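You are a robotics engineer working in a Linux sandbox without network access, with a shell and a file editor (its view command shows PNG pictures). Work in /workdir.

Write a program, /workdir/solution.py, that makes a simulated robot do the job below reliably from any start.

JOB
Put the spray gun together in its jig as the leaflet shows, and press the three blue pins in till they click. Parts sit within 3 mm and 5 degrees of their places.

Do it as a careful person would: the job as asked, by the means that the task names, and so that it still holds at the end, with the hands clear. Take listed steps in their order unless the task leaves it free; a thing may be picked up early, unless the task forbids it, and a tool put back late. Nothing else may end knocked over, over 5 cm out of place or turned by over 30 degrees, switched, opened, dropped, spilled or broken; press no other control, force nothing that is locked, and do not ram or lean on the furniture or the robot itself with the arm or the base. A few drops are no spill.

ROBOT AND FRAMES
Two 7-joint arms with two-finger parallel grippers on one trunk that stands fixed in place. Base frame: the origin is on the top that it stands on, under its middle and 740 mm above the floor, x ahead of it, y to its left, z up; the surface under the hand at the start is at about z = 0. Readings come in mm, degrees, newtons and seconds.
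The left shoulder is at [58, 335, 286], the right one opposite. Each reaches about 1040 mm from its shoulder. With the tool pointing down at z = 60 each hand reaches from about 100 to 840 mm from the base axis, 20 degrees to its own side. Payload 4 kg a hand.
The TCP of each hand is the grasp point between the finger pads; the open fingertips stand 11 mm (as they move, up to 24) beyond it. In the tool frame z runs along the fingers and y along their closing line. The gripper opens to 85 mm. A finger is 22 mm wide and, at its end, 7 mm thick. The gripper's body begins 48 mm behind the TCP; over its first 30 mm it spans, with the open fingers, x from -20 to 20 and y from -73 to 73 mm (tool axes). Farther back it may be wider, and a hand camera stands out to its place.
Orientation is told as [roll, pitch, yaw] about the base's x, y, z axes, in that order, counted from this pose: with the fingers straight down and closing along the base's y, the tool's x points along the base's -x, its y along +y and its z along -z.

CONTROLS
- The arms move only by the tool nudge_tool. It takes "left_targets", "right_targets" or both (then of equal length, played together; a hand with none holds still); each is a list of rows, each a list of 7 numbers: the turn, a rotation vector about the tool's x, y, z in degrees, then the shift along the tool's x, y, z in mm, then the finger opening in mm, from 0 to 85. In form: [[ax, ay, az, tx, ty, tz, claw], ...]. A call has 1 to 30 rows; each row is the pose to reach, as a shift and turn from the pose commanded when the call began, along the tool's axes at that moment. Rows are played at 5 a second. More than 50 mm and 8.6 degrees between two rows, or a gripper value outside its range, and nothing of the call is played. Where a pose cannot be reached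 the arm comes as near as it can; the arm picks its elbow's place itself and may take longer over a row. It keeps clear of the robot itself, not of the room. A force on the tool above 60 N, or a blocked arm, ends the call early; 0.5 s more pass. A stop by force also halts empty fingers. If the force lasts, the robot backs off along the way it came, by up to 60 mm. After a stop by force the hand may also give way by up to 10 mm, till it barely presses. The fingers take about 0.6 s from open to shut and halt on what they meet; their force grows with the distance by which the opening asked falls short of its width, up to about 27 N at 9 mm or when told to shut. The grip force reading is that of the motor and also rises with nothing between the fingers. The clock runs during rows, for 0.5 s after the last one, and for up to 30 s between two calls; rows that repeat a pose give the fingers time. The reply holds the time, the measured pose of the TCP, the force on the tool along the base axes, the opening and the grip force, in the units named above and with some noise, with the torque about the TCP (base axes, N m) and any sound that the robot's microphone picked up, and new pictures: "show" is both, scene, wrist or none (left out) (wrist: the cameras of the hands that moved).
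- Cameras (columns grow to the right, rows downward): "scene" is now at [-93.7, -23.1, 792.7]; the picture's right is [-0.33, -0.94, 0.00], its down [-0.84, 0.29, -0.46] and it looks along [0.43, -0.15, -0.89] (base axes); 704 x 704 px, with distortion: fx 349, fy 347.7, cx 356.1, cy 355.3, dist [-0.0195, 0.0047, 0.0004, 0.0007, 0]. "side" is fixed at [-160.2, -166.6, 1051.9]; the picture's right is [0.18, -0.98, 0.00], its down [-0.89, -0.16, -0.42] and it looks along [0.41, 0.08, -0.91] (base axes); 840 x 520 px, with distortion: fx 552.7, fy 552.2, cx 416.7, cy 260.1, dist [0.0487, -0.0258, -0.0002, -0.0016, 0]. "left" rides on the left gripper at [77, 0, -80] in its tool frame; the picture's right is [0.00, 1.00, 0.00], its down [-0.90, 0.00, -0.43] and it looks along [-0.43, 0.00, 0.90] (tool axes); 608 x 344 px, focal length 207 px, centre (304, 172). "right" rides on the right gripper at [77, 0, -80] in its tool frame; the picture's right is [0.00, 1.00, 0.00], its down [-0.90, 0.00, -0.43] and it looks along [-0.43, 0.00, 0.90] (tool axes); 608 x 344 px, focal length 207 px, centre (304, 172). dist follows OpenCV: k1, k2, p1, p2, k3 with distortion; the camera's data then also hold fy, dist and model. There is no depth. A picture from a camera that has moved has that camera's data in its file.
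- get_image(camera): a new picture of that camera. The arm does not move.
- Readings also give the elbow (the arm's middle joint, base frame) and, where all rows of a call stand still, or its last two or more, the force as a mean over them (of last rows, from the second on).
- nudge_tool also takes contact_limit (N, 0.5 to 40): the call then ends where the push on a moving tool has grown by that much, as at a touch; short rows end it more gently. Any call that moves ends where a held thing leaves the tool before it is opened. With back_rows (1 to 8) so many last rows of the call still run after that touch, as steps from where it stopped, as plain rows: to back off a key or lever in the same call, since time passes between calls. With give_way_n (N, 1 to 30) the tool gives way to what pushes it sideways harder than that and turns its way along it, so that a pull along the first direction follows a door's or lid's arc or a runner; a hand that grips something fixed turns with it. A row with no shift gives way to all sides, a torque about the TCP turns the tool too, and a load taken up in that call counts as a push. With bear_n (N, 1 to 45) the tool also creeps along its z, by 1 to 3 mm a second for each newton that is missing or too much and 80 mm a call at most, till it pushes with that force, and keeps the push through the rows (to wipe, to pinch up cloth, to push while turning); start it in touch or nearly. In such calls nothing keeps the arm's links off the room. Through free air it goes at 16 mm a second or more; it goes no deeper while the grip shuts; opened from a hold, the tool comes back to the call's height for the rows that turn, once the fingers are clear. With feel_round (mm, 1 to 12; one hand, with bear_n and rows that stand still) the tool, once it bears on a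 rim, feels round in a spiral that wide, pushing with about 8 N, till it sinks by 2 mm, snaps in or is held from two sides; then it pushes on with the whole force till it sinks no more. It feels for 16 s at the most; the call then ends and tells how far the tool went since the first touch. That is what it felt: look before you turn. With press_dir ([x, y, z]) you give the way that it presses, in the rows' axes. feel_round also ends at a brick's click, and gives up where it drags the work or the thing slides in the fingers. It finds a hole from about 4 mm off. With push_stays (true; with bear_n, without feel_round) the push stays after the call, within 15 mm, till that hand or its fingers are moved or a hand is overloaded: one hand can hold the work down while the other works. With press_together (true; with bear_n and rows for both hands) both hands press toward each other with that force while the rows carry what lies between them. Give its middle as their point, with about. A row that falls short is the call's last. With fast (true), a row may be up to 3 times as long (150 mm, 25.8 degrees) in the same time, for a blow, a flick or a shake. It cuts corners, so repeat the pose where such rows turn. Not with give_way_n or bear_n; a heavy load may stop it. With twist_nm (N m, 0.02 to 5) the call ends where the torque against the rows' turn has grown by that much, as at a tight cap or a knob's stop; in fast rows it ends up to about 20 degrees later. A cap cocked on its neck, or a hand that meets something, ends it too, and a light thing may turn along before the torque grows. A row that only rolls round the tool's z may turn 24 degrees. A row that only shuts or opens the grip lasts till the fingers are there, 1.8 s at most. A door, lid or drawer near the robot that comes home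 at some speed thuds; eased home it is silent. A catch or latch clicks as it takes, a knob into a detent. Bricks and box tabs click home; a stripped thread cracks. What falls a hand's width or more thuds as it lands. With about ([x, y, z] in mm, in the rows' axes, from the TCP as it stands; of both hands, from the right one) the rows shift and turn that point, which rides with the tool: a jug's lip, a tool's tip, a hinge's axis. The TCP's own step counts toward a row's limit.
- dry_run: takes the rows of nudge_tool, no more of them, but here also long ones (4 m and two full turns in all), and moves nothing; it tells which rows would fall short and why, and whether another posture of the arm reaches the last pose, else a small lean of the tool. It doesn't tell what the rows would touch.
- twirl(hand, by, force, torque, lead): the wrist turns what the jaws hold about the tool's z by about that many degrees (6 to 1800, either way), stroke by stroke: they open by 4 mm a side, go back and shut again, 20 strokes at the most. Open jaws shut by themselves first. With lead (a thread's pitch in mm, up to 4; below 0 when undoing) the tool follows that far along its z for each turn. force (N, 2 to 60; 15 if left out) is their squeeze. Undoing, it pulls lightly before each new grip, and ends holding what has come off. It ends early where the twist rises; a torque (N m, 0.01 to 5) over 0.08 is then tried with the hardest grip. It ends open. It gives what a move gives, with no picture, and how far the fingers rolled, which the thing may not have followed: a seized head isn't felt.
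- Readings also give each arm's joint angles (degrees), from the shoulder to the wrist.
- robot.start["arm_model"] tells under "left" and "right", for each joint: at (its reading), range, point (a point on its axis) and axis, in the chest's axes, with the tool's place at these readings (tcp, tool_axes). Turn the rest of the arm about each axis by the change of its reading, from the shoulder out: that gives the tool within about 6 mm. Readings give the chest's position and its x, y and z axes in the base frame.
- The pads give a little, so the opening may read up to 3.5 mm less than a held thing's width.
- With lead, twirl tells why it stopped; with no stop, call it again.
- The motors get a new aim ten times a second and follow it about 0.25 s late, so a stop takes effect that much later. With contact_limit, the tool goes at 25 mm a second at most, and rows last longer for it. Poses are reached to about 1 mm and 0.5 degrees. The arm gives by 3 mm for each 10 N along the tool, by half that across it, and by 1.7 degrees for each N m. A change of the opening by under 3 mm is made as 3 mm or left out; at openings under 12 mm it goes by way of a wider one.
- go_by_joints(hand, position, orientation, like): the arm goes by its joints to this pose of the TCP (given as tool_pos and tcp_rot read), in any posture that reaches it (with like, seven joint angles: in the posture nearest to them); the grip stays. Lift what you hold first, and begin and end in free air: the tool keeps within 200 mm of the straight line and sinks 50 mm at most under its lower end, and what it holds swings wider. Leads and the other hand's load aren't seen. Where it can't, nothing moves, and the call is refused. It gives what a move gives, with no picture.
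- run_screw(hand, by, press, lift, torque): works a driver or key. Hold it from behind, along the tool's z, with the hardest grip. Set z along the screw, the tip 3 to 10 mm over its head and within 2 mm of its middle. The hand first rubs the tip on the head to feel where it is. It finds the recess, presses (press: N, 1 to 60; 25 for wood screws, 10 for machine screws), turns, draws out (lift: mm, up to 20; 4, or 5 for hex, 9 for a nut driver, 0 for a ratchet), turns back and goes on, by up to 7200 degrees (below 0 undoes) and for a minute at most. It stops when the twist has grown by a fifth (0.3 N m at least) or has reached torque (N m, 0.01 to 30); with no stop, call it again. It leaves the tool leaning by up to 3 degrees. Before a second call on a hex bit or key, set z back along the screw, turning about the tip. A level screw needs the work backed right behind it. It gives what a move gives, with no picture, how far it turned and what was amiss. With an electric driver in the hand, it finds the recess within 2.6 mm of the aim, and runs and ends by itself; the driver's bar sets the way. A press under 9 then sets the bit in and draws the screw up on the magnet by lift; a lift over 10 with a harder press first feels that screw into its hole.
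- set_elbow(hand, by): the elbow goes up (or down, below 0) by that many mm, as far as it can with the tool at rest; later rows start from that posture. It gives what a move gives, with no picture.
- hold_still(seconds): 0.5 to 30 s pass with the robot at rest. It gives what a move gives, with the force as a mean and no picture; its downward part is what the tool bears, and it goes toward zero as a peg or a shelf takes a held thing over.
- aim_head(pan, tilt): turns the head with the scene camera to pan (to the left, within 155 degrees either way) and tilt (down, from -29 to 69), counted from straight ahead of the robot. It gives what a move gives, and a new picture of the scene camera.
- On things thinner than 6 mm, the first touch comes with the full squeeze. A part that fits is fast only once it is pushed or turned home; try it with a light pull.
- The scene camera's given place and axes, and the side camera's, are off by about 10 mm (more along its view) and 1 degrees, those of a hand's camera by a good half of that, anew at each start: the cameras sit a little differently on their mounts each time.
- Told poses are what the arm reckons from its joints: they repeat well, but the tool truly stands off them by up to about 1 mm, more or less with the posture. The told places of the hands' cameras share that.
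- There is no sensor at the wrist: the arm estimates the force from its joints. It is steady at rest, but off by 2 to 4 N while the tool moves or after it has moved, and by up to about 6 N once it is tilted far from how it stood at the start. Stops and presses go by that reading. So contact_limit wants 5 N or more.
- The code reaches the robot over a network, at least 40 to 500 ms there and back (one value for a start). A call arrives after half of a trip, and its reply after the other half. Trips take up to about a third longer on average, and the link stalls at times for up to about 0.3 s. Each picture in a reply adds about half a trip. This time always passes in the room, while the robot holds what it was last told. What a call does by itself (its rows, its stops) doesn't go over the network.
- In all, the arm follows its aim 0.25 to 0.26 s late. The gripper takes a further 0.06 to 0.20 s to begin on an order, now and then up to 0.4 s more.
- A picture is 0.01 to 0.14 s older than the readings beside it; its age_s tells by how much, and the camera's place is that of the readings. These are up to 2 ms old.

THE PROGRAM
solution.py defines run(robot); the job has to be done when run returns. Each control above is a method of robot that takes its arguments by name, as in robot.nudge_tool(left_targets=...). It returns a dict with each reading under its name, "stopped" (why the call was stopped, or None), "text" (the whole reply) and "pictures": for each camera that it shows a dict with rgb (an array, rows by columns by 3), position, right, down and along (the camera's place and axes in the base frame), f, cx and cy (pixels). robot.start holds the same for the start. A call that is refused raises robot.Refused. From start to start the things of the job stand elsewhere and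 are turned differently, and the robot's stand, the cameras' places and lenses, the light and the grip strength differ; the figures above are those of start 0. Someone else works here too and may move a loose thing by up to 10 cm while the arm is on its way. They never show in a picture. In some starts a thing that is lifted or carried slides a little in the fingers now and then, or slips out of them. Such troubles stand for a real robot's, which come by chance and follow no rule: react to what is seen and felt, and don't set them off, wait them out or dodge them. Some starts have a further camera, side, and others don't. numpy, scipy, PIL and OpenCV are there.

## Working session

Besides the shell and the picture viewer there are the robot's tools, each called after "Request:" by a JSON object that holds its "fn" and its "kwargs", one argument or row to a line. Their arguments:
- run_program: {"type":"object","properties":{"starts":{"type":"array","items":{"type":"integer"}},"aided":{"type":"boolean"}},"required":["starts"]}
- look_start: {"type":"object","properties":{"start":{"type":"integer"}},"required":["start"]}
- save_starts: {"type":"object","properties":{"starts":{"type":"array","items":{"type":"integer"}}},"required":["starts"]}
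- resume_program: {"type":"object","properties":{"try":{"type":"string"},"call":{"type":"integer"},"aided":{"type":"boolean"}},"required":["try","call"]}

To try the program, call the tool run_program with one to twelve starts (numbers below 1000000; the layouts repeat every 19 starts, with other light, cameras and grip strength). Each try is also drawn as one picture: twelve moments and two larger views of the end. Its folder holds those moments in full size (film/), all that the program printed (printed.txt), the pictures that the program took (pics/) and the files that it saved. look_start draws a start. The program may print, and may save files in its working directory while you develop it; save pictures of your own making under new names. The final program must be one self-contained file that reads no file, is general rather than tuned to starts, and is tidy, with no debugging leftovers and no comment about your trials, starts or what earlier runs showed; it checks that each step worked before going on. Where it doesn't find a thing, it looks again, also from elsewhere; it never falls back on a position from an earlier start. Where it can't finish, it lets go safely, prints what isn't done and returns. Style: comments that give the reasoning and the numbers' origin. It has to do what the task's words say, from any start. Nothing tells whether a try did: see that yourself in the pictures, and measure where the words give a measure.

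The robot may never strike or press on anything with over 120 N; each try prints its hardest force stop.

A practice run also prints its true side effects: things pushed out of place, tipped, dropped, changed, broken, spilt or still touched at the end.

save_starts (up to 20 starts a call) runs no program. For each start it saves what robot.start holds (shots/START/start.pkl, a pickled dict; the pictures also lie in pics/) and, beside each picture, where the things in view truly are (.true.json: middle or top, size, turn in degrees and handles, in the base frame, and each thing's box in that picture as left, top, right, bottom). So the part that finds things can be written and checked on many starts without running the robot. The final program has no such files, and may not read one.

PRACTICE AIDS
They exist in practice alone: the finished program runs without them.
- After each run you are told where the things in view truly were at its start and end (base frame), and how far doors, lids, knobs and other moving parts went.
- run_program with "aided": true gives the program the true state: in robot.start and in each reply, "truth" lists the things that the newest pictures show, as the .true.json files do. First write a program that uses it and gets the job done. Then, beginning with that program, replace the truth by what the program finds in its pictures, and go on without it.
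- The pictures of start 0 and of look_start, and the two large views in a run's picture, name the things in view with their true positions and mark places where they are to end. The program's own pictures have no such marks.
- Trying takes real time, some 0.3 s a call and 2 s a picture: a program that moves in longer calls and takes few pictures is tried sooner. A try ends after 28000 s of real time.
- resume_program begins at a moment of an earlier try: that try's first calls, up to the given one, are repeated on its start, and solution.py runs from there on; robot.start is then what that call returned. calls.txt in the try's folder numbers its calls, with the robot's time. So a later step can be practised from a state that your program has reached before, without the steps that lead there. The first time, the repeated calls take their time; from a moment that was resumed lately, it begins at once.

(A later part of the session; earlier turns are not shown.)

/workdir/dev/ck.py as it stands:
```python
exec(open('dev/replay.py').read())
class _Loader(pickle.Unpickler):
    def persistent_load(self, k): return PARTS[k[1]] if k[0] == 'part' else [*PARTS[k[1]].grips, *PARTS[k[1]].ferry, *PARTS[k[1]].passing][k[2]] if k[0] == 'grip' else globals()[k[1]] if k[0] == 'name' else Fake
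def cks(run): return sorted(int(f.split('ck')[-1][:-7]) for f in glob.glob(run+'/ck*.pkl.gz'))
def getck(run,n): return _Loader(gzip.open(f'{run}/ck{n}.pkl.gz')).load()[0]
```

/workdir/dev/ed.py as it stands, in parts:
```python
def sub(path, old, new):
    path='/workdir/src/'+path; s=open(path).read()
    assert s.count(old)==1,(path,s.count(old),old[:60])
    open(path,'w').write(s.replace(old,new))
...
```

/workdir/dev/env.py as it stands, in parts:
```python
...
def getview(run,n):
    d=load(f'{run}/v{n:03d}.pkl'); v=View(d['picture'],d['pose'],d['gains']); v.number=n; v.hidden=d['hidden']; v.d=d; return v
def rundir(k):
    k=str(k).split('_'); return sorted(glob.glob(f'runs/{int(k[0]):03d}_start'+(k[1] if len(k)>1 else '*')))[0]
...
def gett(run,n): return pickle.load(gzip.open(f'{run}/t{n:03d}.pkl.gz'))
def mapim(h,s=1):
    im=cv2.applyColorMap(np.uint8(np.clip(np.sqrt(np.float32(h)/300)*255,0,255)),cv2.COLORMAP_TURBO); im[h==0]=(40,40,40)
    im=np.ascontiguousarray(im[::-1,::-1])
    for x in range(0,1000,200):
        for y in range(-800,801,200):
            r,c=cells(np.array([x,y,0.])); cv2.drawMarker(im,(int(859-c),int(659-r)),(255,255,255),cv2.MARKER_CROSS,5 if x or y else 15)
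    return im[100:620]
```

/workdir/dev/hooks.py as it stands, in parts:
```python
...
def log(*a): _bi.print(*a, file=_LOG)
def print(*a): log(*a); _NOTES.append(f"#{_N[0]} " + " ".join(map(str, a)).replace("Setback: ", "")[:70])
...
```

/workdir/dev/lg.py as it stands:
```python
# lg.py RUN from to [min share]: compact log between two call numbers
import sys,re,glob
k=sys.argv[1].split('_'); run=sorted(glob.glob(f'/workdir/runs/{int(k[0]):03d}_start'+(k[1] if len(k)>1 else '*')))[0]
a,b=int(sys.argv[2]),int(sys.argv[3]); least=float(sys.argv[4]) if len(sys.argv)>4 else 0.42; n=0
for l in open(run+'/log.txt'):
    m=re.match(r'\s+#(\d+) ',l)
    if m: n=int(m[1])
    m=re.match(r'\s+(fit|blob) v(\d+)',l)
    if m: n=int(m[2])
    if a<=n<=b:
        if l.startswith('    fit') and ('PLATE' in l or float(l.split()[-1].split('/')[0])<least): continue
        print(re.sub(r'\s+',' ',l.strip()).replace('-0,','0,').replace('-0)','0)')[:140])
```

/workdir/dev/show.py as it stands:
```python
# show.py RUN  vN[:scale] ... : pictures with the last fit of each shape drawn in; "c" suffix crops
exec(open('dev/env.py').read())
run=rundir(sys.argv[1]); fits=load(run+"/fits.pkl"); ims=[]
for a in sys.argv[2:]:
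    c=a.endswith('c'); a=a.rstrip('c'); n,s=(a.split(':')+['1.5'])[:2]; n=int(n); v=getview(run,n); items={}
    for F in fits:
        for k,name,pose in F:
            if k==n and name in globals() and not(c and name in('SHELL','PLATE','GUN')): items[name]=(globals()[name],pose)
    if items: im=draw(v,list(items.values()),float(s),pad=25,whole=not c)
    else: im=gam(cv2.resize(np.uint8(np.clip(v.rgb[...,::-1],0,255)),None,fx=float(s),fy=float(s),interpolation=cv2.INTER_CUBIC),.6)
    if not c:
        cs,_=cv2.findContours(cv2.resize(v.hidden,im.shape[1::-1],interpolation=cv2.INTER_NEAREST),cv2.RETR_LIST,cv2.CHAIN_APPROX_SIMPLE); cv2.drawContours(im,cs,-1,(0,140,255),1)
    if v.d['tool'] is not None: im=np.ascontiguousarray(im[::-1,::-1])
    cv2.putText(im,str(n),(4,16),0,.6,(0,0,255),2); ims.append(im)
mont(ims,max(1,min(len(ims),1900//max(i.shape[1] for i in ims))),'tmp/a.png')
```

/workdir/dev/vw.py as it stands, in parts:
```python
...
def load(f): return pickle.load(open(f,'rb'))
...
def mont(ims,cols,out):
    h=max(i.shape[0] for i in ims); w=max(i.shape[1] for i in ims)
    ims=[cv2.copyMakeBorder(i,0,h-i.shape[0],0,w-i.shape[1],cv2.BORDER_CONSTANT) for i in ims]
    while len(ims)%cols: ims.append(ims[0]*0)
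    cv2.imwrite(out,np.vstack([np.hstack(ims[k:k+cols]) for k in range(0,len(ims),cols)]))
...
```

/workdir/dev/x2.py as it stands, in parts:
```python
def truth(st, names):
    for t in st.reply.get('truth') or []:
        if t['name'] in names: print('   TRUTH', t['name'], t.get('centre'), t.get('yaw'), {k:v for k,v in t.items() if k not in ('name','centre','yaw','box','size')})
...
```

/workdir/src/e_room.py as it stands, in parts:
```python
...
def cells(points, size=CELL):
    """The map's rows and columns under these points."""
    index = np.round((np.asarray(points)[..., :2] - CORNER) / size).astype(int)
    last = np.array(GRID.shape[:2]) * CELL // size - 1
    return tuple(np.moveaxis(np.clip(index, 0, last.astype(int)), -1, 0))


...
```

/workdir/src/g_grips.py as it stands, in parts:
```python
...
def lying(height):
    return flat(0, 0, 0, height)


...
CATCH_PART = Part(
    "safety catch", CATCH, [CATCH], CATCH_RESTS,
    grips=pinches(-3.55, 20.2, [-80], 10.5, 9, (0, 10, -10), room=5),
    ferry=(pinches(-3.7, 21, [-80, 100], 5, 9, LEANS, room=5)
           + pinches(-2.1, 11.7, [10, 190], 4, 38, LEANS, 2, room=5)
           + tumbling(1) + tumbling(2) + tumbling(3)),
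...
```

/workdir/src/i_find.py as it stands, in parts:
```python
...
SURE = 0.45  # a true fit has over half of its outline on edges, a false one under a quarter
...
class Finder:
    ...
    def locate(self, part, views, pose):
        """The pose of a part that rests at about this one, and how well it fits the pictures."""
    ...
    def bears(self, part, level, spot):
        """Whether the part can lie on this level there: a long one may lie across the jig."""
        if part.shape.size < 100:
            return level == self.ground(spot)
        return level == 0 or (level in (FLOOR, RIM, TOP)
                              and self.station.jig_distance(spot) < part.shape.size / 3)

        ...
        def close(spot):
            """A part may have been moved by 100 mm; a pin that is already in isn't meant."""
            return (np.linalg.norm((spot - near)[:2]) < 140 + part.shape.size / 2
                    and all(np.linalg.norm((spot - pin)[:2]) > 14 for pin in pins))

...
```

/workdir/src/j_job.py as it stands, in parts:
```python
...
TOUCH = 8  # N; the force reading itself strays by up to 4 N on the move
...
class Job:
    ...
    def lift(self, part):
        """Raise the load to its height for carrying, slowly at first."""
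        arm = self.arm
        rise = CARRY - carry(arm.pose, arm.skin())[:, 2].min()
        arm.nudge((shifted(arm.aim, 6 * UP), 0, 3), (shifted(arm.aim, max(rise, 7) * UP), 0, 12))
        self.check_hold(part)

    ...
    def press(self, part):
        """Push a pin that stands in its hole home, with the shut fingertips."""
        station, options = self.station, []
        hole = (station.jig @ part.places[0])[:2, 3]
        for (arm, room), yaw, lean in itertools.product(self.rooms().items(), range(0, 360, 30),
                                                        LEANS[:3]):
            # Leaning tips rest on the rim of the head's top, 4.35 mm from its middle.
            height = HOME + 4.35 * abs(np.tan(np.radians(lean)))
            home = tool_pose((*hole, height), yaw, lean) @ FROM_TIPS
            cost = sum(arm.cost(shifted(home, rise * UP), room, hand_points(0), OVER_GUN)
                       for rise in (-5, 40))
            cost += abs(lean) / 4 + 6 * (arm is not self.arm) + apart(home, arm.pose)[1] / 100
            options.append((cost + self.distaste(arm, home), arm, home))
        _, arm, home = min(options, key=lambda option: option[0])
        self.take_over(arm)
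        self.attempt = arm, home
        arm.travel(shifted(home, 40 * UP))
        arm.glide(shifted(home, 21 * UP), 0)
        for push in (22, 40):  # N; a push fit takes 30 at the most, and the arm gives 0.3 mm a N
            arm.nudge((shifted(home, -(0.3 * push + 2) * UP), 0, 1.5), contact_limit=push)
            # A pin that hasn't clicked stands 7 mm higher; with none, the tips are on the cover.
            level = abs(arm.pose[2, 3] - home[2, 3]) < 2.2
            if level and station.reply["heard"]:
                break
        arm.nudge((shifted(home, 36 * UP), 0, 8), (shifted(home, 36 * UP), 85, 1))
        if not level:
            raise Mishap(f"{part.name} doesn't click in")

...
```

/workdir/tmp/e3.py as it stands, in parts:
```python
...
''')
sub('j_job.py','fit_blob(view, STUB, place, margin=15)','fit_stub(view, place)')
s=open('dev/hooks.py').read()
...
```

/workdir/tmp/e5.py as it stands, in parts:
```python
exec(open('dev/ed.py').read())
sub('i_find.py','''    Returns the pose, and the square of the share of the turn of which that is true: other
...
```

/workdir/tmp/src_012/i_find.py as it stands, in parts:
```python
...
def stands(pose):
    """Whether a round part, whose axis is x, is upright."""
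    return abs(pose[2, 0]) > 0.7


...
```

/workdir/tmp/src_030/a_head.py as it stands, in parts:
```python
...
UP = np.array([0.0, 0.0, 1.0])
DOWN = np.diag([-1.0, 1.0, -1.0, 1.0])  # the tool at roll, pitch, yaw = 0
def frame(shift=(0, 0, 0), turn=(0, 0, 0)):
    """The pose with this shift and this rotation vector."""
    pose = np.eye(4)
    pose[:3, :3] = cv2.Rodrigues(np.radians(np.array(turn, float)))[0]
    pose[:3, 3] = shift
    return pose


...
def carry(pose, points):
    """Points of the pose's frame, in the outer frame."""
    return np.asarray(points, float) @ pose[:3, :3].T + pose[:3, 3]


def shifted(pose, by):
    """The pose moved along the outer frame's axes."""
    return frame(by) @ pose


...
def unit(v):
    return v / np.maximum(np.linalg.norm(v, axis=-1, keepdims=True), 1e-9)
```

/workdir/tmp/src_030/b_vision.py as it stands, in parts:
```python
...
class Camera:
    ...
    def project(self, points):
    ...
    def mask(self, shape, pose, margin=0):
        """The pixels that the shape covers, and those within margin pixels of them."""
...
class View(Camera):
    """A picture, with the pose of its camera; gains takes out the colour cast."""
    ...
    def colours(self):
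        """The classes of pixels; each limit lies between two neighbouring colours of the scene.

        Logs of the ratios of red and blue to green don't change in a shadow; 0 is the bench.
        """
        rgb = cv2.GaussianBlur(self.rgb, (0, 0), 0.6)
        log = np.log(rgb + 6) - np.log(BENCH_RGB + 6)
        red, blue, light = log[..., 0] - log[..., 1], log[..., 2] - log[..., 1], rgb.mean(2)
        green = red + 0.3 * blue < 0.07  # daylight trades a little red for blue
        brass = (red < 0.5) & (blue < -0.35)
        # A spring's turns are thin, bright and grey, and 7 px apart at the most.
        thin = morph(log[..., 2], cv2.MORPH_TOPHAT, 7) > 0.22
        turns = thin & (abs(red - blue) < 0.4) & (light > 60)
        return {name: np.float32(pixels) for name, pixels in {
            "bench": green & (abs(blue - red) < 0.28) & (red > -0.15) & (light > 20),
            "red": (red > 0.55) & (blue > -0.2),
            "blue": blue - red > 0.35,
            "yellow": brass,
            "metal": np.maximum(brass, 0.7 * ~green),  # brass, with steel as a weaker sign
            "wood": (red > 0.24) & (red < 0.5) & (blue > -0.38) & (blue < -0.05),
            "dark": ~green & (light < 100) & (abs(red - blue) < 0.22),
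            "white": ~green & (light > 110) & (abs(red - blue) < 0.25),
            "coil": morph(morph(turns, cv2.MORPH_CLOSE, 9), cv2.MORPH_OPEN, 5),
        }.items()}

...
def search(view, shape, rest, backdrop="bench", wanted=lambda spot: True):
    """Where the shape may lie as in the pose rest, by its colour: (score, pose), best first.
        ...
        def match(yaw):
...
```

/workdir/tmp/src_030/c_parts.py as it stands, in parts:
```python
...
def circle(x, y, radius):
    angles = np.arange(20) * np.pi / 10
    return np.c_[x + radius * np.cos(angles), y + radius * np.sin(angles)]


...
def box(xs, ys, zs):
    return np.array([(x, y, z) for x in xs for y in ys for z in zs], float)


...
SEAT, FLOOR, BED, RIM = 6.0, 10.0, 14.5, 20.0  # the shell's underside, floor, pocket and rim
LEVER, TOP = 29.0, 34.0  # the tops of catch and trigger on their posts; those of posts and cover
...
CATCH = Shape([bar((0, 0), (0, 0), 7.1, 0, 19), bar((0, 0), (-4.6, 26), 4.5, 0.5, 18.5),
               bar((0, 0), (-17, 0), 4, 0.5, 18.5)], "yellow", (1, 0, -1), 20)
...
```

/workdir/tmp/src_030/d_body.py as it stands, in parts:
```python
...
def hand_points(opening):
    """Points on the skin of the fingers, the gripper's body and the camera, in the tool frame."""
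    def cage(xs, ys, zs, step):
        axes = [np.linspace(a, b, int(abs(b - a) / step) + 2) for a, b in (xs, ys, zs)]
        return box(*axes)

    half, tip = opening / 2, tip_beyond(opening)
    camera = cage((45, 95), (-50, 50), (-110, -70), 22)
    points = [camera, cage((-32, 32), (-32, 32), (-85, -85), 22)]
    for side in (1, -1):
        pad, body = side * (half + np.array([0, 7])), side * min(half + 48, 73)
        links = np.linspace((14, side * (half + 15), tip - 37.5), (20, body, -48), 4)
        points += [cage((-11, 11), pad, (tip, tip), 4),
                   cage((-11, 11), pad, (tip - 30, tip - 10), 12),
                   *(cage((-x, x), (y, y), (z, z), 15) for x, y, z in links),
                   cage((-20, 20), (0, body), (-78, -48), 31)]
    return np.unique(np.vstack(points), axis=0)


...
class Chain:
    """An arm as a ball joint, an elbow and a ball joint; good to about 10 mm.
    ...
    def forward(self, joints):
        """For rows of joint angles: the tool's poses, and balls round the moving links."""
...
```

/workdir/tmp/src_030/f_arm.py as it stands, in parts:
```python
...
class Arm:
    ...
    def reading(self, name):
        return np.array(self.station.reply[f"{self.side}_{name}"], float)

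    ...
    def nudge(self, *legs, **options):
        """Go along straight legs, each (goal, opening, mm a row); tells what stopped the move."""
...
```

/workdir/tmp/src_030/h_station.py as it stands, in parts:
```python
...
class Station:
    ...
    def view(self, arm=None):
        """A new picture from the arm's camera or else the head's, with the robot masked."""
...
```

```bash
cd /workdir && cat dev/t_spot.py; cat dev/replay.py | head -30; grep -n "BENCH_RGB =" src/*.py
```

```text
# t_spot.py RUN part view...: what spot finds in these pictures, against the truth
exec(open('dev/ck.py').read())
run=rundir(sys.argv[1]); part=PARTS[int(sys.argv[2])]
name={0:'safety catch',1:'trigger',2:'trigger spring'}[int(sys.argv[2])]
for n in map(int,sys.argv[3:]):
    job=getck(run,max(k for k in cks(run) if k<=n)); v=getview(run,n)
    t=[t for t in v.d['truth'] if t['name']==name]
    if not t: print(n,'not in view'); continue
    t=t[0]; t0=time.time()
    p=job.finder.spot(part,v,np.array(t['centre'])+(10,10,0))
    print(n,t['centre'],t['yaw'],'->',None if p is None else (carry(p,part.shape.middle),round(yaw_of(p),1),p[2,2].round(2)),round(time.time()-t0,1))
exec(open('dev/env.py').read())
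class Fake:
    class Refused(Exception): pass
def station_at(run,n):
    d=gett(run,n); st=Station.__new__(Station); st.reply=d['reply']; st.robot=Fake; st.jig=d['jig']; st.heights=np.float32(d['heights'])
    st.arms=[Arm(st,'right'),Arm(st,'left')]; st.parked=set()
    arm=next(a for a in st.arms if a.side==d['side'])
    if d['load'] is not None: arm.load=(globals()[d['shape']],d['load'])
    return st,arm,d['goal']
def P(pose): return f"({pose[0,3]:.1f},{pose[1,3]:.1f},{pose[2,3]:.1f}|{heading_and_lean(pose)[0]:.0f},{heading_and_lean(pose)[1][0]:.0f},{heading_and_lean(pose)[1][1]:.0f})"
src/b_vision.py:5:BENCH_RGB = np.array([100.0, 120.0, 100.0])  # every picture is scaled to show the bench so
```

```bash
cd /workdir && cat > tmp/e.py <<'E'
exec(open('dev/ed.py').read())
sub('b_vision.py','''        green = red + 0.3 * blue < 0.07  # daylight trades a little red for blue
        brass = (red < 0.5) & (blue < -0.35)
''','''        # A lamp's glare turns yellow pale, but it is then lighter than the bench and less red
        # than wood.
        brass = ((red < 0.5) & (blue < -0.35)) | ((red < 0.21) & (blue < -0.12) & (light > 140))
        green = red + 0.3 * blue < 0.07  # daylight trades a little red for blue
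''')
sub('b_vision.py','''"bench": green & (abs(blue - red) < 0.28) & (red > -0.15) & (light > 20),''','''"bench": green & ~brass & (abs(blue - red) < 0.28) & (red > -0.15) & (light > 20),''')
E
python3 tmp/e.py; python3 tmp/q.py | head -9; cat > tmp/q2.py <<'E'
exec(open('dev/ck.py').read())
def cand(self, part, view, near, close):
        levels = (0, SEAT, FLOOR, BED, RIM, LEVER, TOP)
        for (ri,rest), level in itertools.product(enumerate(part.rests), levels):
            def wanted(spot): return close(spot) and self.bears(part, level, spot)
            for score, pose in search(view, part.shape, lying(level) @ rest, "bench", wanted)[:3]:
                middle = carry(pose, part.shape.middle)
                around = view.colours["bench"][view.mask(part.shape, pose, 12) > 0]
                if score > 0.3 and wanted(middle) and (level or around.sum() > 100):
                    pose, share = self.locate(part, [view], pose)
                    if share > SURE: yield score, share, ri, level, pose
print(open('src/i_find.py').read().count('backdrop = "bench" if part.stands(rest) else None'))
E
python3 tmp/q2.py; ls runs | tr '\n' ' ' | cut -c1-3000 | sed 's/_start/_/g'
```

```text
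safety catch 128
029_start63 16 raw[141 170 161] red[-0.    0.01  0.04] blue[0.   0.01 0.02] y0.00 w0.00 r0.00 b0.00
027_start44 18 raw[255 255 169] red[0.1  0.1  0.21] blue[-0.45 -0.18 -0.1 ] y0.70 w0.01 r0.00 b0.00
034_start107 17 raw[255 254 179] red[0.14 0.15 0.23] blue[-0.53 -0.19 -0.11] y0.74 w0.00 r0.00 b0.00
034_start107 45 raw[255 255 185] red[0.14 0.15 0.25] blue[-0.51 -0.19 -0.12] y0.89 w0.01 r0.00 b0.00
034_start88 16 raw[253 219 111] red[0.22 0.26 0.33] blue[-0.73 -0.46 -0.35] y0.90 w0.18 r0.00 b0.00
034_start88 18 raw[199 162  57] red[0.33 0.36 0.43] blue[-0.97 -0.87 -0.6 ] y0.90 w0.00 r0.00 b0.00
022_start32 33 raw[255 251 132] red[0.21 0.22 0.3 ] blue[-0.65 -0.44 -0.35] y0.90 w0.00 r0.00 b0.00
022_start33 33 raw[204 172  71] red[0.23 0.26 0.36] blue[-0.8  -0.56 -0.37] y0.91 w0.01 r0.00 b0.00
1
002_0 003_0 004_0 005_0 006_0 007_0 008_0 008_1 009_0 009_2 015_0 015_13 015_16 015_17 015_18 015_3 016_16 017_16 018_13 019_1 019_2 019_4 019_5 020_19 020_20 020_21 020_22 020_23 020_24 020_25 020_26 020_27 020_28 021_27 022_29 022_30 022_31 022_32 022_33 022_34 022_35 022_36 022_37 023_35 024_35 027_44 027_45 028_46 028_47 028_48 028_49 028_50 028_51 028_52 028_53 028_54 028_55 029_56 029_57 029_58 029_59 029_60 029_61 029_62 029_63 029_64 029_65 030_66 030_67 030_68 030_69 030_70 030_71 031_69 032_66 033_67 034_107 034_126 034_72 034_73 034_74 034_75 034_76 034_77 034_78 034_88 
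```

```bash
cd /workdir && cat > tmp/q2.py <<'E'
exec(open('dev/ck.py').read())
def cand(self, part, view):
        levels = (0, SEAT, FLOOR, BED, RIM, LEVER, TOP)
        for (ri,rest), level in itertools.product(enumerate(part.rests), levels):
            def wanted(spot): return np.linalg.norm((spot-view.eye)[:2])<170 and self.bears(part, level, spot)
            for score, pose in search(view, part.shape, lying(level) @ rest, None, wanted)[:3]:
                middle = carry(pose, part.shape.middle)
                around = view.colours["bench"][view.mask(part.shape, pose, 12) > 0]
                if score > 0.3 and wanted(middle) and (level or around.sum() > 100):
                    pose, share = self.locate(part, [view], pose)
                    if share > SURE: yield score, share, ri, level, pose
T=[];F=[]
for run in sorted(glob.glob('runs/02[78]_start*')+glob.glob('runs/030_start*')+['runs/034_start107','runs/034_start77']):
    try: job=getck(run,cks(run)[0])
    except Exception as e: continue
    job.station.fitted={}; truth=None; k=0
    for f in sorted(glob.glob(run+'/v*.pkl')):
        d=load(f)
        for t in d.get('truth') or []:
            if t['name']=='safety catch': truth=t
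        if d.get('tool') is None or d.get('mount') is None or d.get('load') is not None or not 130<d['pose'][2,3]<200: continue
        if 0 in d['fitted']:
            # false positives only: views of the valve
            if 3 in d['fitted'] or not any(t['name']=='gun valve' for t in d['truth']) or k>=2: continue
            k+=1
        v=getview(run,int(f[-7:-4])); job.station.jig=d['jig']; best={}
        for sc,sh,ri,lv,p in cand(job.finder,CATCH_PART,v):
            m=carry(p,CATCH.middle); ok=truth is not None and np.linalg.norm((m-truth['centre'])[:2])<12
            if ok and 0 in d['fitted']: continue
            best[ok]=max(best.get(ok,(0,)),(round(sc+sh-0.15*(ri>0),2),round(sc,2),round(sh,2),ri,lv,run[5:],v.number,m.round().tolist()))
        if True in best: T.append(best[True])
        if False in best: F.append(best[False])
print(len(T),len(F))
for r in sorted(T)[:14]: print('T',*r)
for r in sorted(F)[::-1][:14]: print('F',*r)
E
time python3 tmp/q2.py
```

```text
98 13
T 1.02 0.7 0.46 4 10.0 030_start69 45 [481.0, 9.0, 19.0]
T 1.04 0.7 0.48 4 10.0 028_start48 31 [292.0, -219.0, 19.0]
T 1.08 0.71 0.53 4 10.0 028_start55 42 [290.0, -220.0, 19.0]
T 1.1 0.71 0.54 4 10.0 030_start67 51 [291.0, -219.0, 20.0]
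T 1.11 0.7 0.56 4 10.0 028_start47 42 [289.0, -271.0, 19.0]
T 1.11 0.71 0.55 4 10.0 027_start45 29 [291.0, -221.0, 19.0]
T 1.12 0.61 0.65 1 10.0 030_start66 104 [291.0, -270.0, 19.0]
T 1.12 0.62 0.65 1 10.0 027_start44 79 [291.0, -120.0, 20.0]
T 1.17 0.72 0.6 4 10.0 028_start54 28 [291.0, -271.0, 20.0]
T 1.18 0.7 0.63 4 10.0 028_start50 46 [480.0, 10.0, 20.0]
T 1.18 0.7 0.63 4 10.0 028_start52 47 [241.0, -220.0, 19.0]
T 1.18 0.7 0.63 4 10.0 034_start77 68 [294.0, -220.0, 19.0]
T 1.19 0.68 0.66 4 10.0 034_start77 53 [289.0, -220.0, 20.0]
T 1.19 0.7 0.64 4 10.0 034_start77 59 [292.0, -220.0, 19.0]
F 1.19 0.75 0.59 1 10.0 028_start48 45 [284.0, -223.0, 20.0]
F 1.14 0.78 0.51 1 10.0 028_start54 42 [285.0, -276.0, 21.0]
F 1.1 0.77 0.48 1 10.0 028_start46 53 [285.0, -125.0, 21.0]
F 1.09 0.57 0.68 3 0 034_start107 39 [688.0, -168.0, 17.0]
F 1.09 0.57 0.67 3 0 034_start107 62 [688.0, -167.0, 17.0]
F 1.07 0.74 0.47 2 10.0 034_start77 85 [286.0, -224.0, 18.0]
F 1.07 0.7 0.53 3 0 027_start44 83 [480.0, 106.0, 17.0]
F 1.03 0.72 0.47 3 0 034_start77 75 [455.0, -18.0, 17.0]
F 1.02 0.67 0.5 3 0 027_start44 45 [488.0, 110.0, 17.0]
F 0.92 0.61 0.46 3 10.0 027_start44 100 [285.0, -124.0, 27.0]
F 0.88 0.39 0.64 2 0 030_start67 39 [280.0, -34.0, 8.0]
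F 0.8 0.4 0.54 2 0 030_start66 76 [286.0, -93.0, 8.0]
F 0.76 0.44 0.47 1 0 034_start107 136 [833.0, -156.0, 11.0]
real	1m50.286s
user	1m49.534s
sys	0m2.307s
```

```bash
cd /workdir && sed -i "s/^for r in sorted(T)\[:14\].*/for r in sorted([t for t in T if t[4]==0],key=lambda t:t[2])[:14]: print('T',*r)/; s/^for r in sorted(F).*//" tmp/q2.py && python3 tmp/q2.py; python3 dev/lg.py 34_126 196 212 2 | grep -v "blob\|sits"; python3 dev/show.py 34_126 203:1.5
```

```text
98 13
T 1.36 0.75 0.61 0 0 027_start44 18 [219.0, 23.0, 10.0]
T 1.57 0.92 0.66 0 0 030_start71 65 [580.0, 220.0, 9.0]
T 1.62 0.94 0.68 0 0 030_start71 38 [397.0, 206.0, 9.0]
T 1.67 0.94 0.73 0 0 030_start69 21 [622.0, 122.0, 9.0]
T 1.62 0.89 0.74 0 0 028_start51 43 [140.0, -60.0, 9.0]
T 1.46 0.72 0.74 0 0 034_start107 17 [622.0, 123.0, 10.0]
T 1.67 0.91 0.76 0 0 030_start68 44 [180.0, -19.0, 10.0]
T 1.71 0.93 0.78 0 0 028_start48 21 [392.0, 201.0, 9.0]
T 1.74 0.96 0.78 0 0 030_start67 39 [329.0, -67.0, 9.0]
T 1.69 0.9 0.79 0 0 030_start70 36 [43.0, -83.0, 9.0]
T 1.7 0.9 0.8 0 0 027_start44 60 [218.0, 24.0, 9.0]
T 1.61 0.96 0.8 3 0 030_start71 48 [408.0, 195.0, 17.0]
T 1.71 0.89 0.81 0 0 028_start46 29 [139.0, 181.0, 9.0]
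T 1.66 0.86 0.81 0 0 030_start71 34 [396.0, 205.0, 9.0]
#196 548s r nu (441.3,-127.3,83.0|-30,0,0) gap 0.0 F[2, 0, 1]
#197 553s r nu (441.6,-127.3,62.7|-30,0,0) gap 0.0 F[1, -2, 4] TOUCH snap
TRUTH push pin [439, -127, 25, -122, 0]
#198 555s r nu (441.2,-127.2,98.0|-30,0,0) gap 85.1 F[1, 0, 0]
===== pin 3 at call 198
options (722.4,-262.7,5.8|[ 0. 0. 127.5]) 120 rF67:24.1 rF70:25.6 rF73:27.1 rF64:29.7 rub 73.6
#199 568s r go (662.6,-191.5,107.2|137,11,34) q[31,53,2,72,40,62,-94]
#200 570s r go (682.5,-197.4,108.5|120,0,40) q[36,56,13,70,34,60,-108]
options (720.8,-252.2,6.6|[ 5.6 3.7 -113.3]) 0 rF9:56.5 rD0:inf rD1:inf lD0:inf rub 6.1
#202 575s r go (701.9,-143.3,89.5|169,0,16) q[20,51,1,71,11,45,-38]
#203 579s r go (715.9,-253.7,76.5|202,0,0) q[6,60,0,50,0,69,15]
#204 581s r nu (715.9,-253.6,76.2|202,0,0) gap 0.0 F[0, -1, 0]
#205 585s r nu (716.6,-253.5,35.8|201,0,0) gap 0.0 F[-1, 1, 7]
TRUTH push pin [716, -264, 6, -25, 90]
TRUTH leaflet [465, -323, 133, -178, 0]
#206 587s r nu (728.0,-259.1,35.6|202,0,0) gap 0.0 F[0, -1, 6]
TRUTH push pin [722, -267, 6, -25, 90]
#207 590s r nu (726.9,-258.9,76.8|201,0,0) gap 85.1 F[0, 0, -2]
DRAG pin 3
dragged from (720.8,-252.2,6.6|[ 5.6 3.7 -113.3]) to (726.3,-254.6,6.6|[ -0. -0. -113.4])
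options (726.3,-254.6,6.6|[ -0. -0. -113.4]) 120 rF34:26.5 rF37:29.5 rF40:31.2 rD0:inf rub 0.0
#208 592s r go (720.1,-267.6,73.9|210,0,-5) q[6,66,-1,39,3,80,23]
options (726.3,-254.4,6.2|[ 3. 1.9 -115.2]) 0 rF9:30.6 rD0:inf rD1:inf lD0:inf rub 1.2
#210 595s r go (727.1,-252.7,72.6|222,0,-7) q[8,70,-2,30,5,86,33]
#211 597s r go (726.8,-253.2,72.2|245,0,-12) q[11,71,-2,28,11,88,53]Traceback (most recent call last):
  File "/workdir/dev/show.py", line 5, in <module>
    c=a.endswith('c'); a=a.rstrip('c'); n,s=(a.split(':')+['1.5'])[:2]; n=int(n); v=getview(run,n); items={}
                                                                                    ~~~~~~~^^^^^^^
  File "<string>", line 22, in getview
  File "/workdir/dev/vw.py", line 2, in load
    def load(f): return pickle.load(open(f,'rb'))
                                    ~~~~^^^^^^^^
FileNotFoundError: [Errno 2] No such file or directory: 'runs/034_start126/v203.pkl'
```

View /workdir/tmp/a.png

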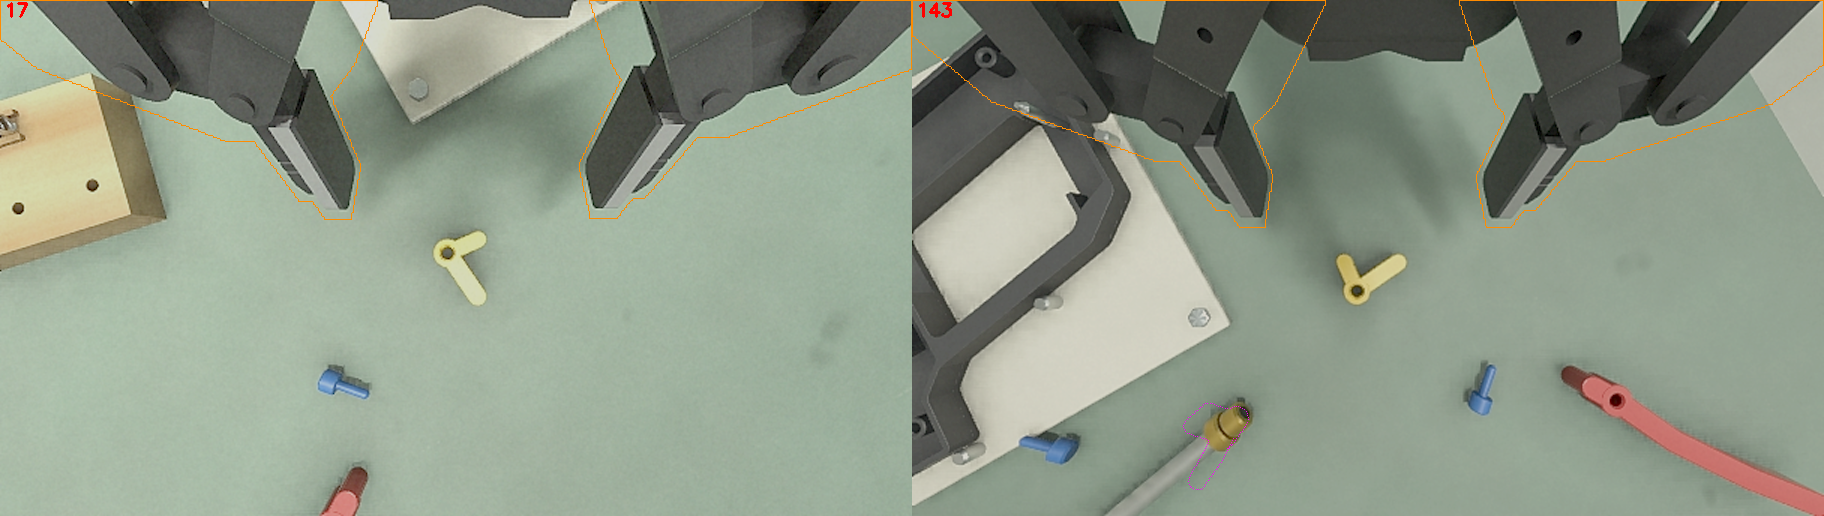

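```bash
cd /workdir && cat > tmp/e.py <<'E'
exec(open('dev/ed.py').read())
sub('i_find.py','''                    if share > SURE:
                        yield score + share - doubt - 0.15 * (rest is not part.rests[0]), pose
''','''                    # On the bench a toppled catch comes to 1.7, the valve's brass to 1.25.
                    odd = rest is not part.rests[0]
                    least = 1.4 * (odd and part is CATCH_PART and level == 0)
                    if share > SURE and score + share > least:
                        yield score + share - doubt - 0.15 * odd, pose
''')
E
python3 tmp/e.py; ls runs/034_start126/t20*; cat > tmp/q.py <<'E'
exec(open('dev/ck.py').read())
run=rundir('34_126'); d=gett(run,201); h=np.float32(d['heights'])
xs=np.arange(640,741,8); print('   ',xs)
for y in range(-190,-341,-15): print(y,np.array([h[cells(np.array([x,y,0.]))] for x in xs]).astype(int))
T=[t for f in sorted(glob.glob(run+'/v*.pkl')) for t in load(f).get('truth') or [] if t['name']=='leaflet'][0]; print(T)
st=load('shots/12/start.pkl'); ch=Chain(st,'right')
for q in ([20,51,1,71,11,45,-38],[6,60,0,50,0,69,15]):
    P_,B=ch.forward(np.array(q,float)); print(P_[0][:3,3]); print(B[0][12:].round())
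v=getview(run,201); im=gam(cv2.resize(np.uint8(np.clip(v.rgb[...,::-1],0,255)),None,fx=1.5,fy=1.5),.7)[::-1,::-1]
m=mapim(h)[:,300:750]
mont([np.ascontiguousarray(im),m],2,'tmp/a.png')
E
python3 tmp/q.py
```

```text
runs/034_start126/t201.pkl.gz
runs/034_start126/t207.pkl.gz
runs/034_start126/t209.pkl.gz
    [640 648 656 664 672 680 688 696 704 712 720 728 736]
-190 [0 0 0 0 0 0 0 0 0 0 0 0 0]
-205 [0 0 0 0 0 0 0 0 0 0 0 0 0]
-220 [34 34 37 38 26  0  0  0  0  0  0  0  0]
-235 [68 68 59 55 55  0  0  0  0  0  0  0  0]
-250 [97 80 80 80 80  0  0  0  0  0  0  0  0]
-265 [114 114 114 114 114   0   0   0   0   0   0   0   0]
-280 [148 148 148 148 148   0   0   0   0   0   0   0   0]
-295 [181 181 181 181 181   0   0   0   0   0   0   0   0]
-310 [206 206 206 206 206   0   0   0   0   0   0   0   0]
-325 [240 240 240 240 240   0   0   0   0   0   0   0   0]
-340 [274 274 274 274 274   0   0   0   0   0   0   0   0]
{'name': 'leaflet', 'centre': [464.0, -318.0, 133.0], 'size': [420.0, 193.0, 265.0], 'yaw': -177.0, 'tilt': 0, 'foot_top_z': [0.0, 265.0]}
[ 702.54 -151.23   86.5 ]
[[ 519. -166.  451.   48.]
 [ 557. -153.  426.   48.]
 [ 594. -140.  401.   48.]
 [ 620. -132.  384.   42.]
 [ 633. -135.  336.   42.]
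 [ 646. -138.  289.   42.]
 [ 659. -141.  241.   42.]
 [ 673. -144.  194.   42.]]
[ 721.67 -260.46   79.23]
[[ 599. -273.  432.   48.]
 [ 643. -269.  416.   48.]
 [ 687. -264.  399.   48.]
 [ 716. -261.  389.   42.]
 [ 717. -261.  339.   42.]
 [ 718. -261.  290.   42.]
 [ 719. -261.  240.   42.]
 [ 720. -261.  191.   42.]]
```

View /workdir/tmp/a.png

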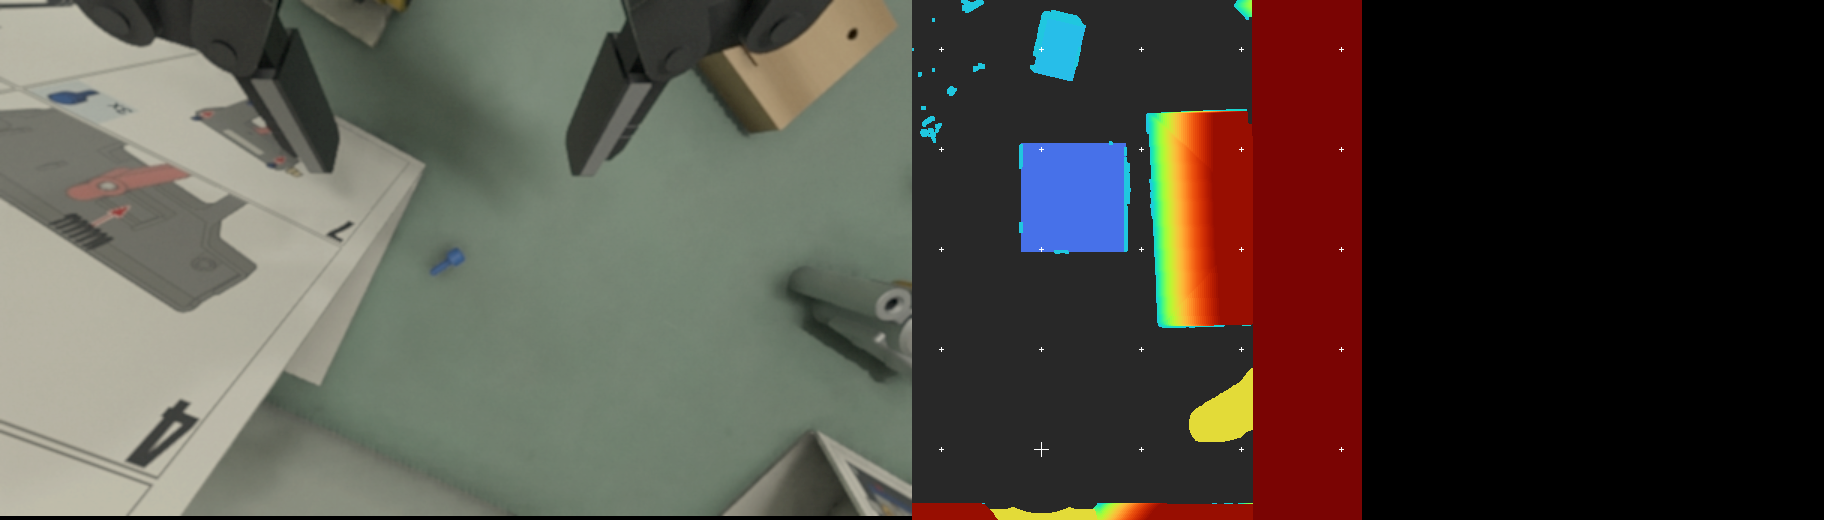

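```bash
cd /workdir && cat > tmp/q.py <<'E'
exec(open('dev/ck.py').read())
# scene views in which a hand is seen from the side
C=[]
for run in sorted(glob.glob('runs/03[04]_start*')):
    ts=sorted(int(f[-10:-7]) for f in glob.glob(run+'/t[0-9]*.pkl.gz'))
    for f in sorted(glob.glob(run+'/v*.pkl')):
        n=int(f[-7:-4])
        if n not in ts or n<14: continue
        d=load(f)
        if d.get('tool') is not None: continue
        r=gett(run,n)['reply']; v=View(d['picture'],d['pose'],d['gains'])
        for side in ('left','right'):
            pose=frame(r[side+'_tool_pos'],Rotation.from_euler('xyz',r[side+'_tcp_rot'],degrees=True).as_rotvec(degrees=True))@DOWN
            p=carry(pose,(0,0,-90)); ray=unit(p-v.eye); px=v.project(p[None])[0]
            if min(px.min(),704-px.max())<60: continue
            C.append((abs(ray@pose[:3,2])+abs(ray@pose[:3,0])*0.7+np.linalg.norm(p-v.eye)/1500,run,n,side,pose,v))
C.sort(key=lambda c:c[0]); ims=[]
for c,run,n,side,pose,v in C[:12:3]:
    s=4; px=v.project(carry(pose,(0,0,-80))[None])[0]; lo=np.maximum(px-60,0).astype(int)
    im=gam(cv2.resize(np.uint8(np.clip(v.rgb[lo[1]:lo[1]+120,lo[0]:lo[0]+120,::-1],0,255)),None,fx=s,fy=s,interpolation=cv2.INTER_CUBIC),.6)
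    for pts,col in ((hand_points(85),(0,255,255)),(lift(circle(0,0,47),-85),(255,0,255)),(lift(circle(0,0,47),-120),(0,0,255))):
        for u in (v.project(carry(pose,pts))-lo+.5)*s: cv2.circle(im,(int(u[0]),int(u[1])),1,col,-1)
    print(round(c,2),run,n,side); ims.append(im)
mont(ims,4,'tmp/a.png')
E
python3 tmp/q.py
```

```text
1.05 runs/034_start107 74 left
1.3 runs/034_start88 43 right
1.32 runs/034_start126 43 right
1.33 runs/034_start107 20 right
```

View /workdir/tmp/a.png

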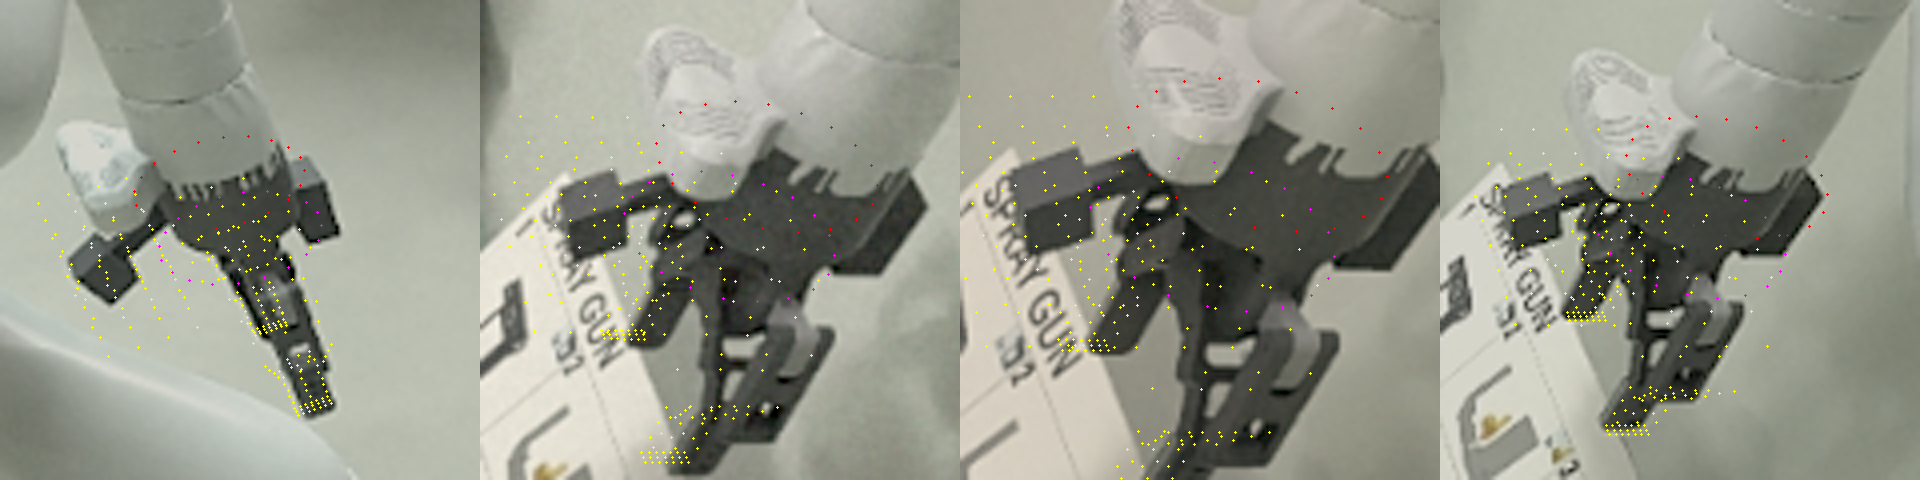

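```bash
cd /workdir && cat > tmp/e.py <<'E'
exec(open('dev/ed.py').read())
sub('d_body.py','''    points = [camera, cage((-32, 32), (-32, 32), (-85, -85), 22)]
''','''    socket = box((-55,), (-16, 0, 16), (-122, -102, -82))  # a box opposite the camera
    points = [camera, socket, cage((-32, 32), (-32, 32), (-85, -85), 22)]
''')
E
python3 tmp/e.py; python3 dev/lg.py 34_88 143 156 2; grep -h "stopped in row 14" runs/034_start88/log.txt | cut -c1-300; grep -c "60 N" runs/*/log.txt | grep -v ":0"; cat > tmp/q.py <<'E'
import re,glob,collections
# pin presses: gap 0 nudges that follow a glide at z~83
n=0;c=collections.Counter()
for f in sorted(glob.glob('runs/02[89]_*/log.txt')+glob.glob('runs/03*/log.txt')):
    L=[l for l in open(f) if re.match(r'\s+#\d+ ',l)]
    for a,b,d in zip(L,L[1:],L[2:]):
        m=re.search(r' nu \([^,]*,[^,]*,([\d.]+)\|.* gap 0\.\d',a); k=re.search(r' nu \([^,]*,[^,]*,([\d.]+)\|.* gap 0\.\d F\[[^,]*,[^,]*, (-?\d+)\] *(.*)',b)
        if m and k and 81<float(m[1])<86 and 58<float(k[1])<72:
            k2=re.search(r' nu \([^,]*,[^,]*,([\d.]+)\|.* gap 0\.\d F\[[^,]*,[^,]*, (-?\d+)\] *(.*)',d)
            key=(k[3][:20].strip(), k2[3][:30].strip() if k2 else None); c[key]+=1
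            if k2: print(f[5:17],k[1],k[2],k[3][:20],'->',k2[1],k2[2],k2[3][:40])
print(c)
E
python3 tmp/q.py
```

```text
#143 421s l go (567.6,51.9,82.2|-78,0,-7) q[26,46,1,81,-9,49,-121] off[ 0.7 -0.7 -0.1]
TRUTH push pin [568, 46, 54, 136, 25]
#144 423s l go (568.3,-6.2,82.8|-69,0,-18) q[28,45,1,86,-22,37,-122] off[ 0.9 -1.3 0.1]
TRUTH push pin [571, -17, 56, 143, 14]
#145 424s l go (568.3,-108.4,84.5|-60,0,-30) q[35,46,0,88,-35,21,-125] off[ 1.2 -1.7 0.3]
TRUTH push pin [575, -123, 60, 152, 2]
#147 428s l nu (568.6,-107.6,62.1|-60,0,-30) gap 11.6 F[-2, 0, 4] off[-0.2 -1.4 0.2]
TRUTH push pin [576, -123, 38, 152, 1]
lower pin 1 short 1.0
#148 429s l nu (568.5,-107.8,60.9|-60,0,-30) gap 17.7 F[-1, 0, 1] off[-0.7 -1.2 -0.9]
#149 432s l nu (564.2,-99.7,103.7|-60,0,-31) gap 85.3 F[-2, -1, 0]
blob v150 (577.2,-122.0,50.7|[ 127.1 0.4 -127.1]) moved [ 0.4 -0.9] 0.85
sits pin 1 True
#151 437s l go (576.7,-121.2,102.3|270,0,0) q[41,64,1,37,-1,79,-131]
#152 438s l nu (576.7,-121.3,83.0|-90,0,0) gap 0.0 F[0, 1, 0]
#153 443s l nu (578.2,-122.1,66.6|-90,0,0) gap 0.0 F[-3, 4, 17]
TRUTH push pin [576, -123, 29, 152, 5]
#154 447s l nu (577.4,-121.9,63.1|-90,0,0) gap 0.0 F[1, -1, 2] stopped in row 14 (left hand): the force on the tool passed its limit at 60 N
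TRUTH push pin [576, -123, 25, 151, 0]
#155 450s l nu (576.5,-121.0,97.8|-90,0,0) gap 85.3 F[1, -2, 1]
===== pin 2 at call 155
options (628.1,-73.8,5.8|[ -0. -0. -135.]) 120 lF2:16.9 lF3:16.9 lF12:17.8 lF48:17.8 rub 14.1
#156 456s l go (584.0,-83.3,64.6|180,0,25) q[46,52,-1,78,32,37,-70]
  #154 447s l nu (577.4,-121.9,63.1|-90,0,-0) gap 0.0 F[1, -1, 2] stopped in row 14 (left hand): the force on the tool passed its limit at 60 N (the reading snap
runs/015_start17/log.txt:3
runs/034_start88/log.txt:1
029_start56/ 63.0 14 snap -> 86.4 -1 
029_start60/ 66.7 20  -> 62.1 36 snap
031_start69/ 66.8 16  -> 62.7 35 snap
034_start72/ 66.1 -2 TOUCH snap -> 63.1 2 TOUCH 
034_start88/ 66.6 17  -> 63.1 2 stopped in row 14 (left hand): the force
Counter({('snap', None): 53, ('TOUCH snap', None): 46, ('', 'snap'): 2, ('snap', ''): 1, ('TOUCH snap', 'TOUCH'): 1, ('', 'stopped in row 14 (left hand):'): 1})
```

```bash
cd /workdir && cat > tmp/e.py <<'E'
exec(open('dev/ed.py').read())
sub('j_job.py','''            arm.nudge((shifted(home, -(0.3 * push + 2) * UP), 0, 1.5), contact_limit=push)
''','''            more = float(np.clip(push - arm.reading("force")[2], TOUCH, push))  # than it has now
            arm.nudge((shifted(home, -(0.3 * push + 2) * UP), 0, 1.5), contact_limit=more)
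''')
E
python3 tmp/e.py; for r in 72:30:37 75:80:90 77:16:24 ; do IFS=: read s a b <<< $r; echo == $s; python3 dev/lg.py 34_$s $a $b 0.42 | head -24; done
```

```text
== 72
#30 108s r nu (259.7,-278.5,45.0|11,0,10) gap 14.5 F[1, 2, -2] off[ 0.6 -1.2 -0.3]
#31 112s r nu (261.8,-277.9,90.1|11,0,10) gap 85.1 F[0, 0, -3]
fit v32 CATCH [0.7 0.2 0. 0. 0. 0.4] 1.00/63
sits safety catch True
===== trigger at call 32
options (312.6,-32.0,0.0|[ 0. 0. -85.5]) 120 rD2:2.7 rD0:2.7 rD5:4.6 rD3:6.4 rub 123.7
#33 116s r go (294.2,-34.9,127.1|0,0,25) q[18,41,-33,98,3,64,131]
fit v34 TRIGGER [-0.6 -0.4 0.1 0. 0. 0. ] 0.96/135
fit v34 TRIGGER [-0.1 -0.2 1.9 1.7 3.3 -0.1] 0.99/139
fit v34 TRIGGER [-1. -0.5 0. 0. -0. 0.6] 0.84/134
fit v34 TRIGGER [-1.8 -0.4 0.8 2.2 -2.3 0.7] 0.84/140
options (315.0,-35.7,0.1|[ 0. 0. -87.]) 0 rD2:3.2 rD0:3.4 rD5:4.9 rD3:6.9 rub 0.4
#35 127s r go (296.1,-34.6,74.5|177,0,-15) q[63,38,30,109,-34,55,-15]
TRUTH trigger [221, -22, 10, -92, 0]
Setback: the trigger isn't where it was.
===== trigger at call 36
options (315.0,-35.7,0.1|[ 0. 0. -87.]) 120 rD5:8.3 rD0:8.5 rD3:8.6 lD0:9.6 rub 0.2
#37 134s r go (232.6,-21.4,126.9|150,0,25) q[108,31,38,117,8,44,-109]
== 75
#80 244s l go (299.8,-204.6,78.5|189,0,0) q[78,51,24,73,-22,60,-60] off[-1. -1. -0.3]
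TRUTH gun valve [260, -138, 58, -90, 0]
#81 246s l go (289.2,-294.2,78.3|190,0,0) q[70,61,0,48,0,71,-79] off[-0.3 -0.6 -0.5]
TRUTH gun valve [250, -228, 58, -90, 0]
fit v82 BRASS [ 0.4 -0. -0.4 0.3 0.1 -0.2] 0.79/102
#83 250s l nu (289.0,-293.8,40.8|190,0,0) gap 11.7 F[-3, 1, 1] off[-0.4 -0.2 0.5]
TRUTH gun valve [250, -228, 20, -90, 0]
lower valve short -0.3
#84 251s l nu (289.1,-294.4,41.6|190,0,0) gap 17.6 F[0, 0, 1] off[-0.9 -3.1 1.2]
TRUTH safety catch [198, -275, 19, -90, 2]
TRUTH trigger [254, -247, 20, -91, 0]
TRUTH gun valve [249, -226, 20, -90, 0]
#85 254s l nu (289.0,-293.1,86.2|190,0,0) gap 85.0 F[-1, 1, 0]
fit v86 BRASS [ 0.8 -1.2 3. -1.5 0.1 0.5] 0.88/101
sits valve False
Setback: the valve doesn't seem to sit right.
===== valve at call 86
#87 258s l go (221.1,-209.6,165.6|150,0,25) q[85,33,1,95,31,41,-76]
fit v88 BRASS [ 0.2 -0.2 -0.8 -0.7 -0.9 0.2] 0.82/66
sits valve True
===== cover at call 88
options (398.3,-600.4,0.0|[ -0. -0. -147.]) 120 rD2:inf lD0:inf lD1:inf lD2:inf rub 484.3
#89 269s l go (348.0,-514.9,109.8|120,0,55) q[71,66,-10,57,87,18,-88]
fit v90 COVER+LABEL [-0.3 4.2 0.1 -0. -0. -2.6] 0.86/307 1.00/50
== 77
#18 70s r go (183.7,90.5,72.9|150,0,25) q[80,44,-13,97,36,60,-145]
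fit v19 CATCH [-0.6 -0.8 0. -0. 0. 1.4] 1.00/61
fit v19 CATCH [ 1. -0.8 0. -0. -0. -5.9] 0.45/78
fit v19 CATCH [ 0.6 -0.1 0. 0. 0. -4.1] 0.50/60
options (209.1,54.0,0.0|[ -0. -0. -67.6]) 0 rD1:2.1 rD0:3.7 lD0:6.9 lD2:7.9 rub 0.0
#20 77s r go (233.0,68.6,80.9|32,0,10) q[99,54,63,99,-51,73,-166]
fit v21 CATCH [ 0.9 0.4 -0. -0. 0. -0.2] 0.89/62
#22 82s r nu (230.5,67.5,35.8|32,0,10) gap 18.8 F[1, 0, 0]
TRUTH safety catch [212, 116, 10, -82, 1]
#23 84s r nu (230.5,67.5,35.9|32,0,10) gap 0.0 F[1, 0, 0]
Setback: the fingers didn't close on the safety catch.
#24 85s r nu (230.5,67.5,35.8|32,0,10) gap 5.9 F[1, 0, 0]
```

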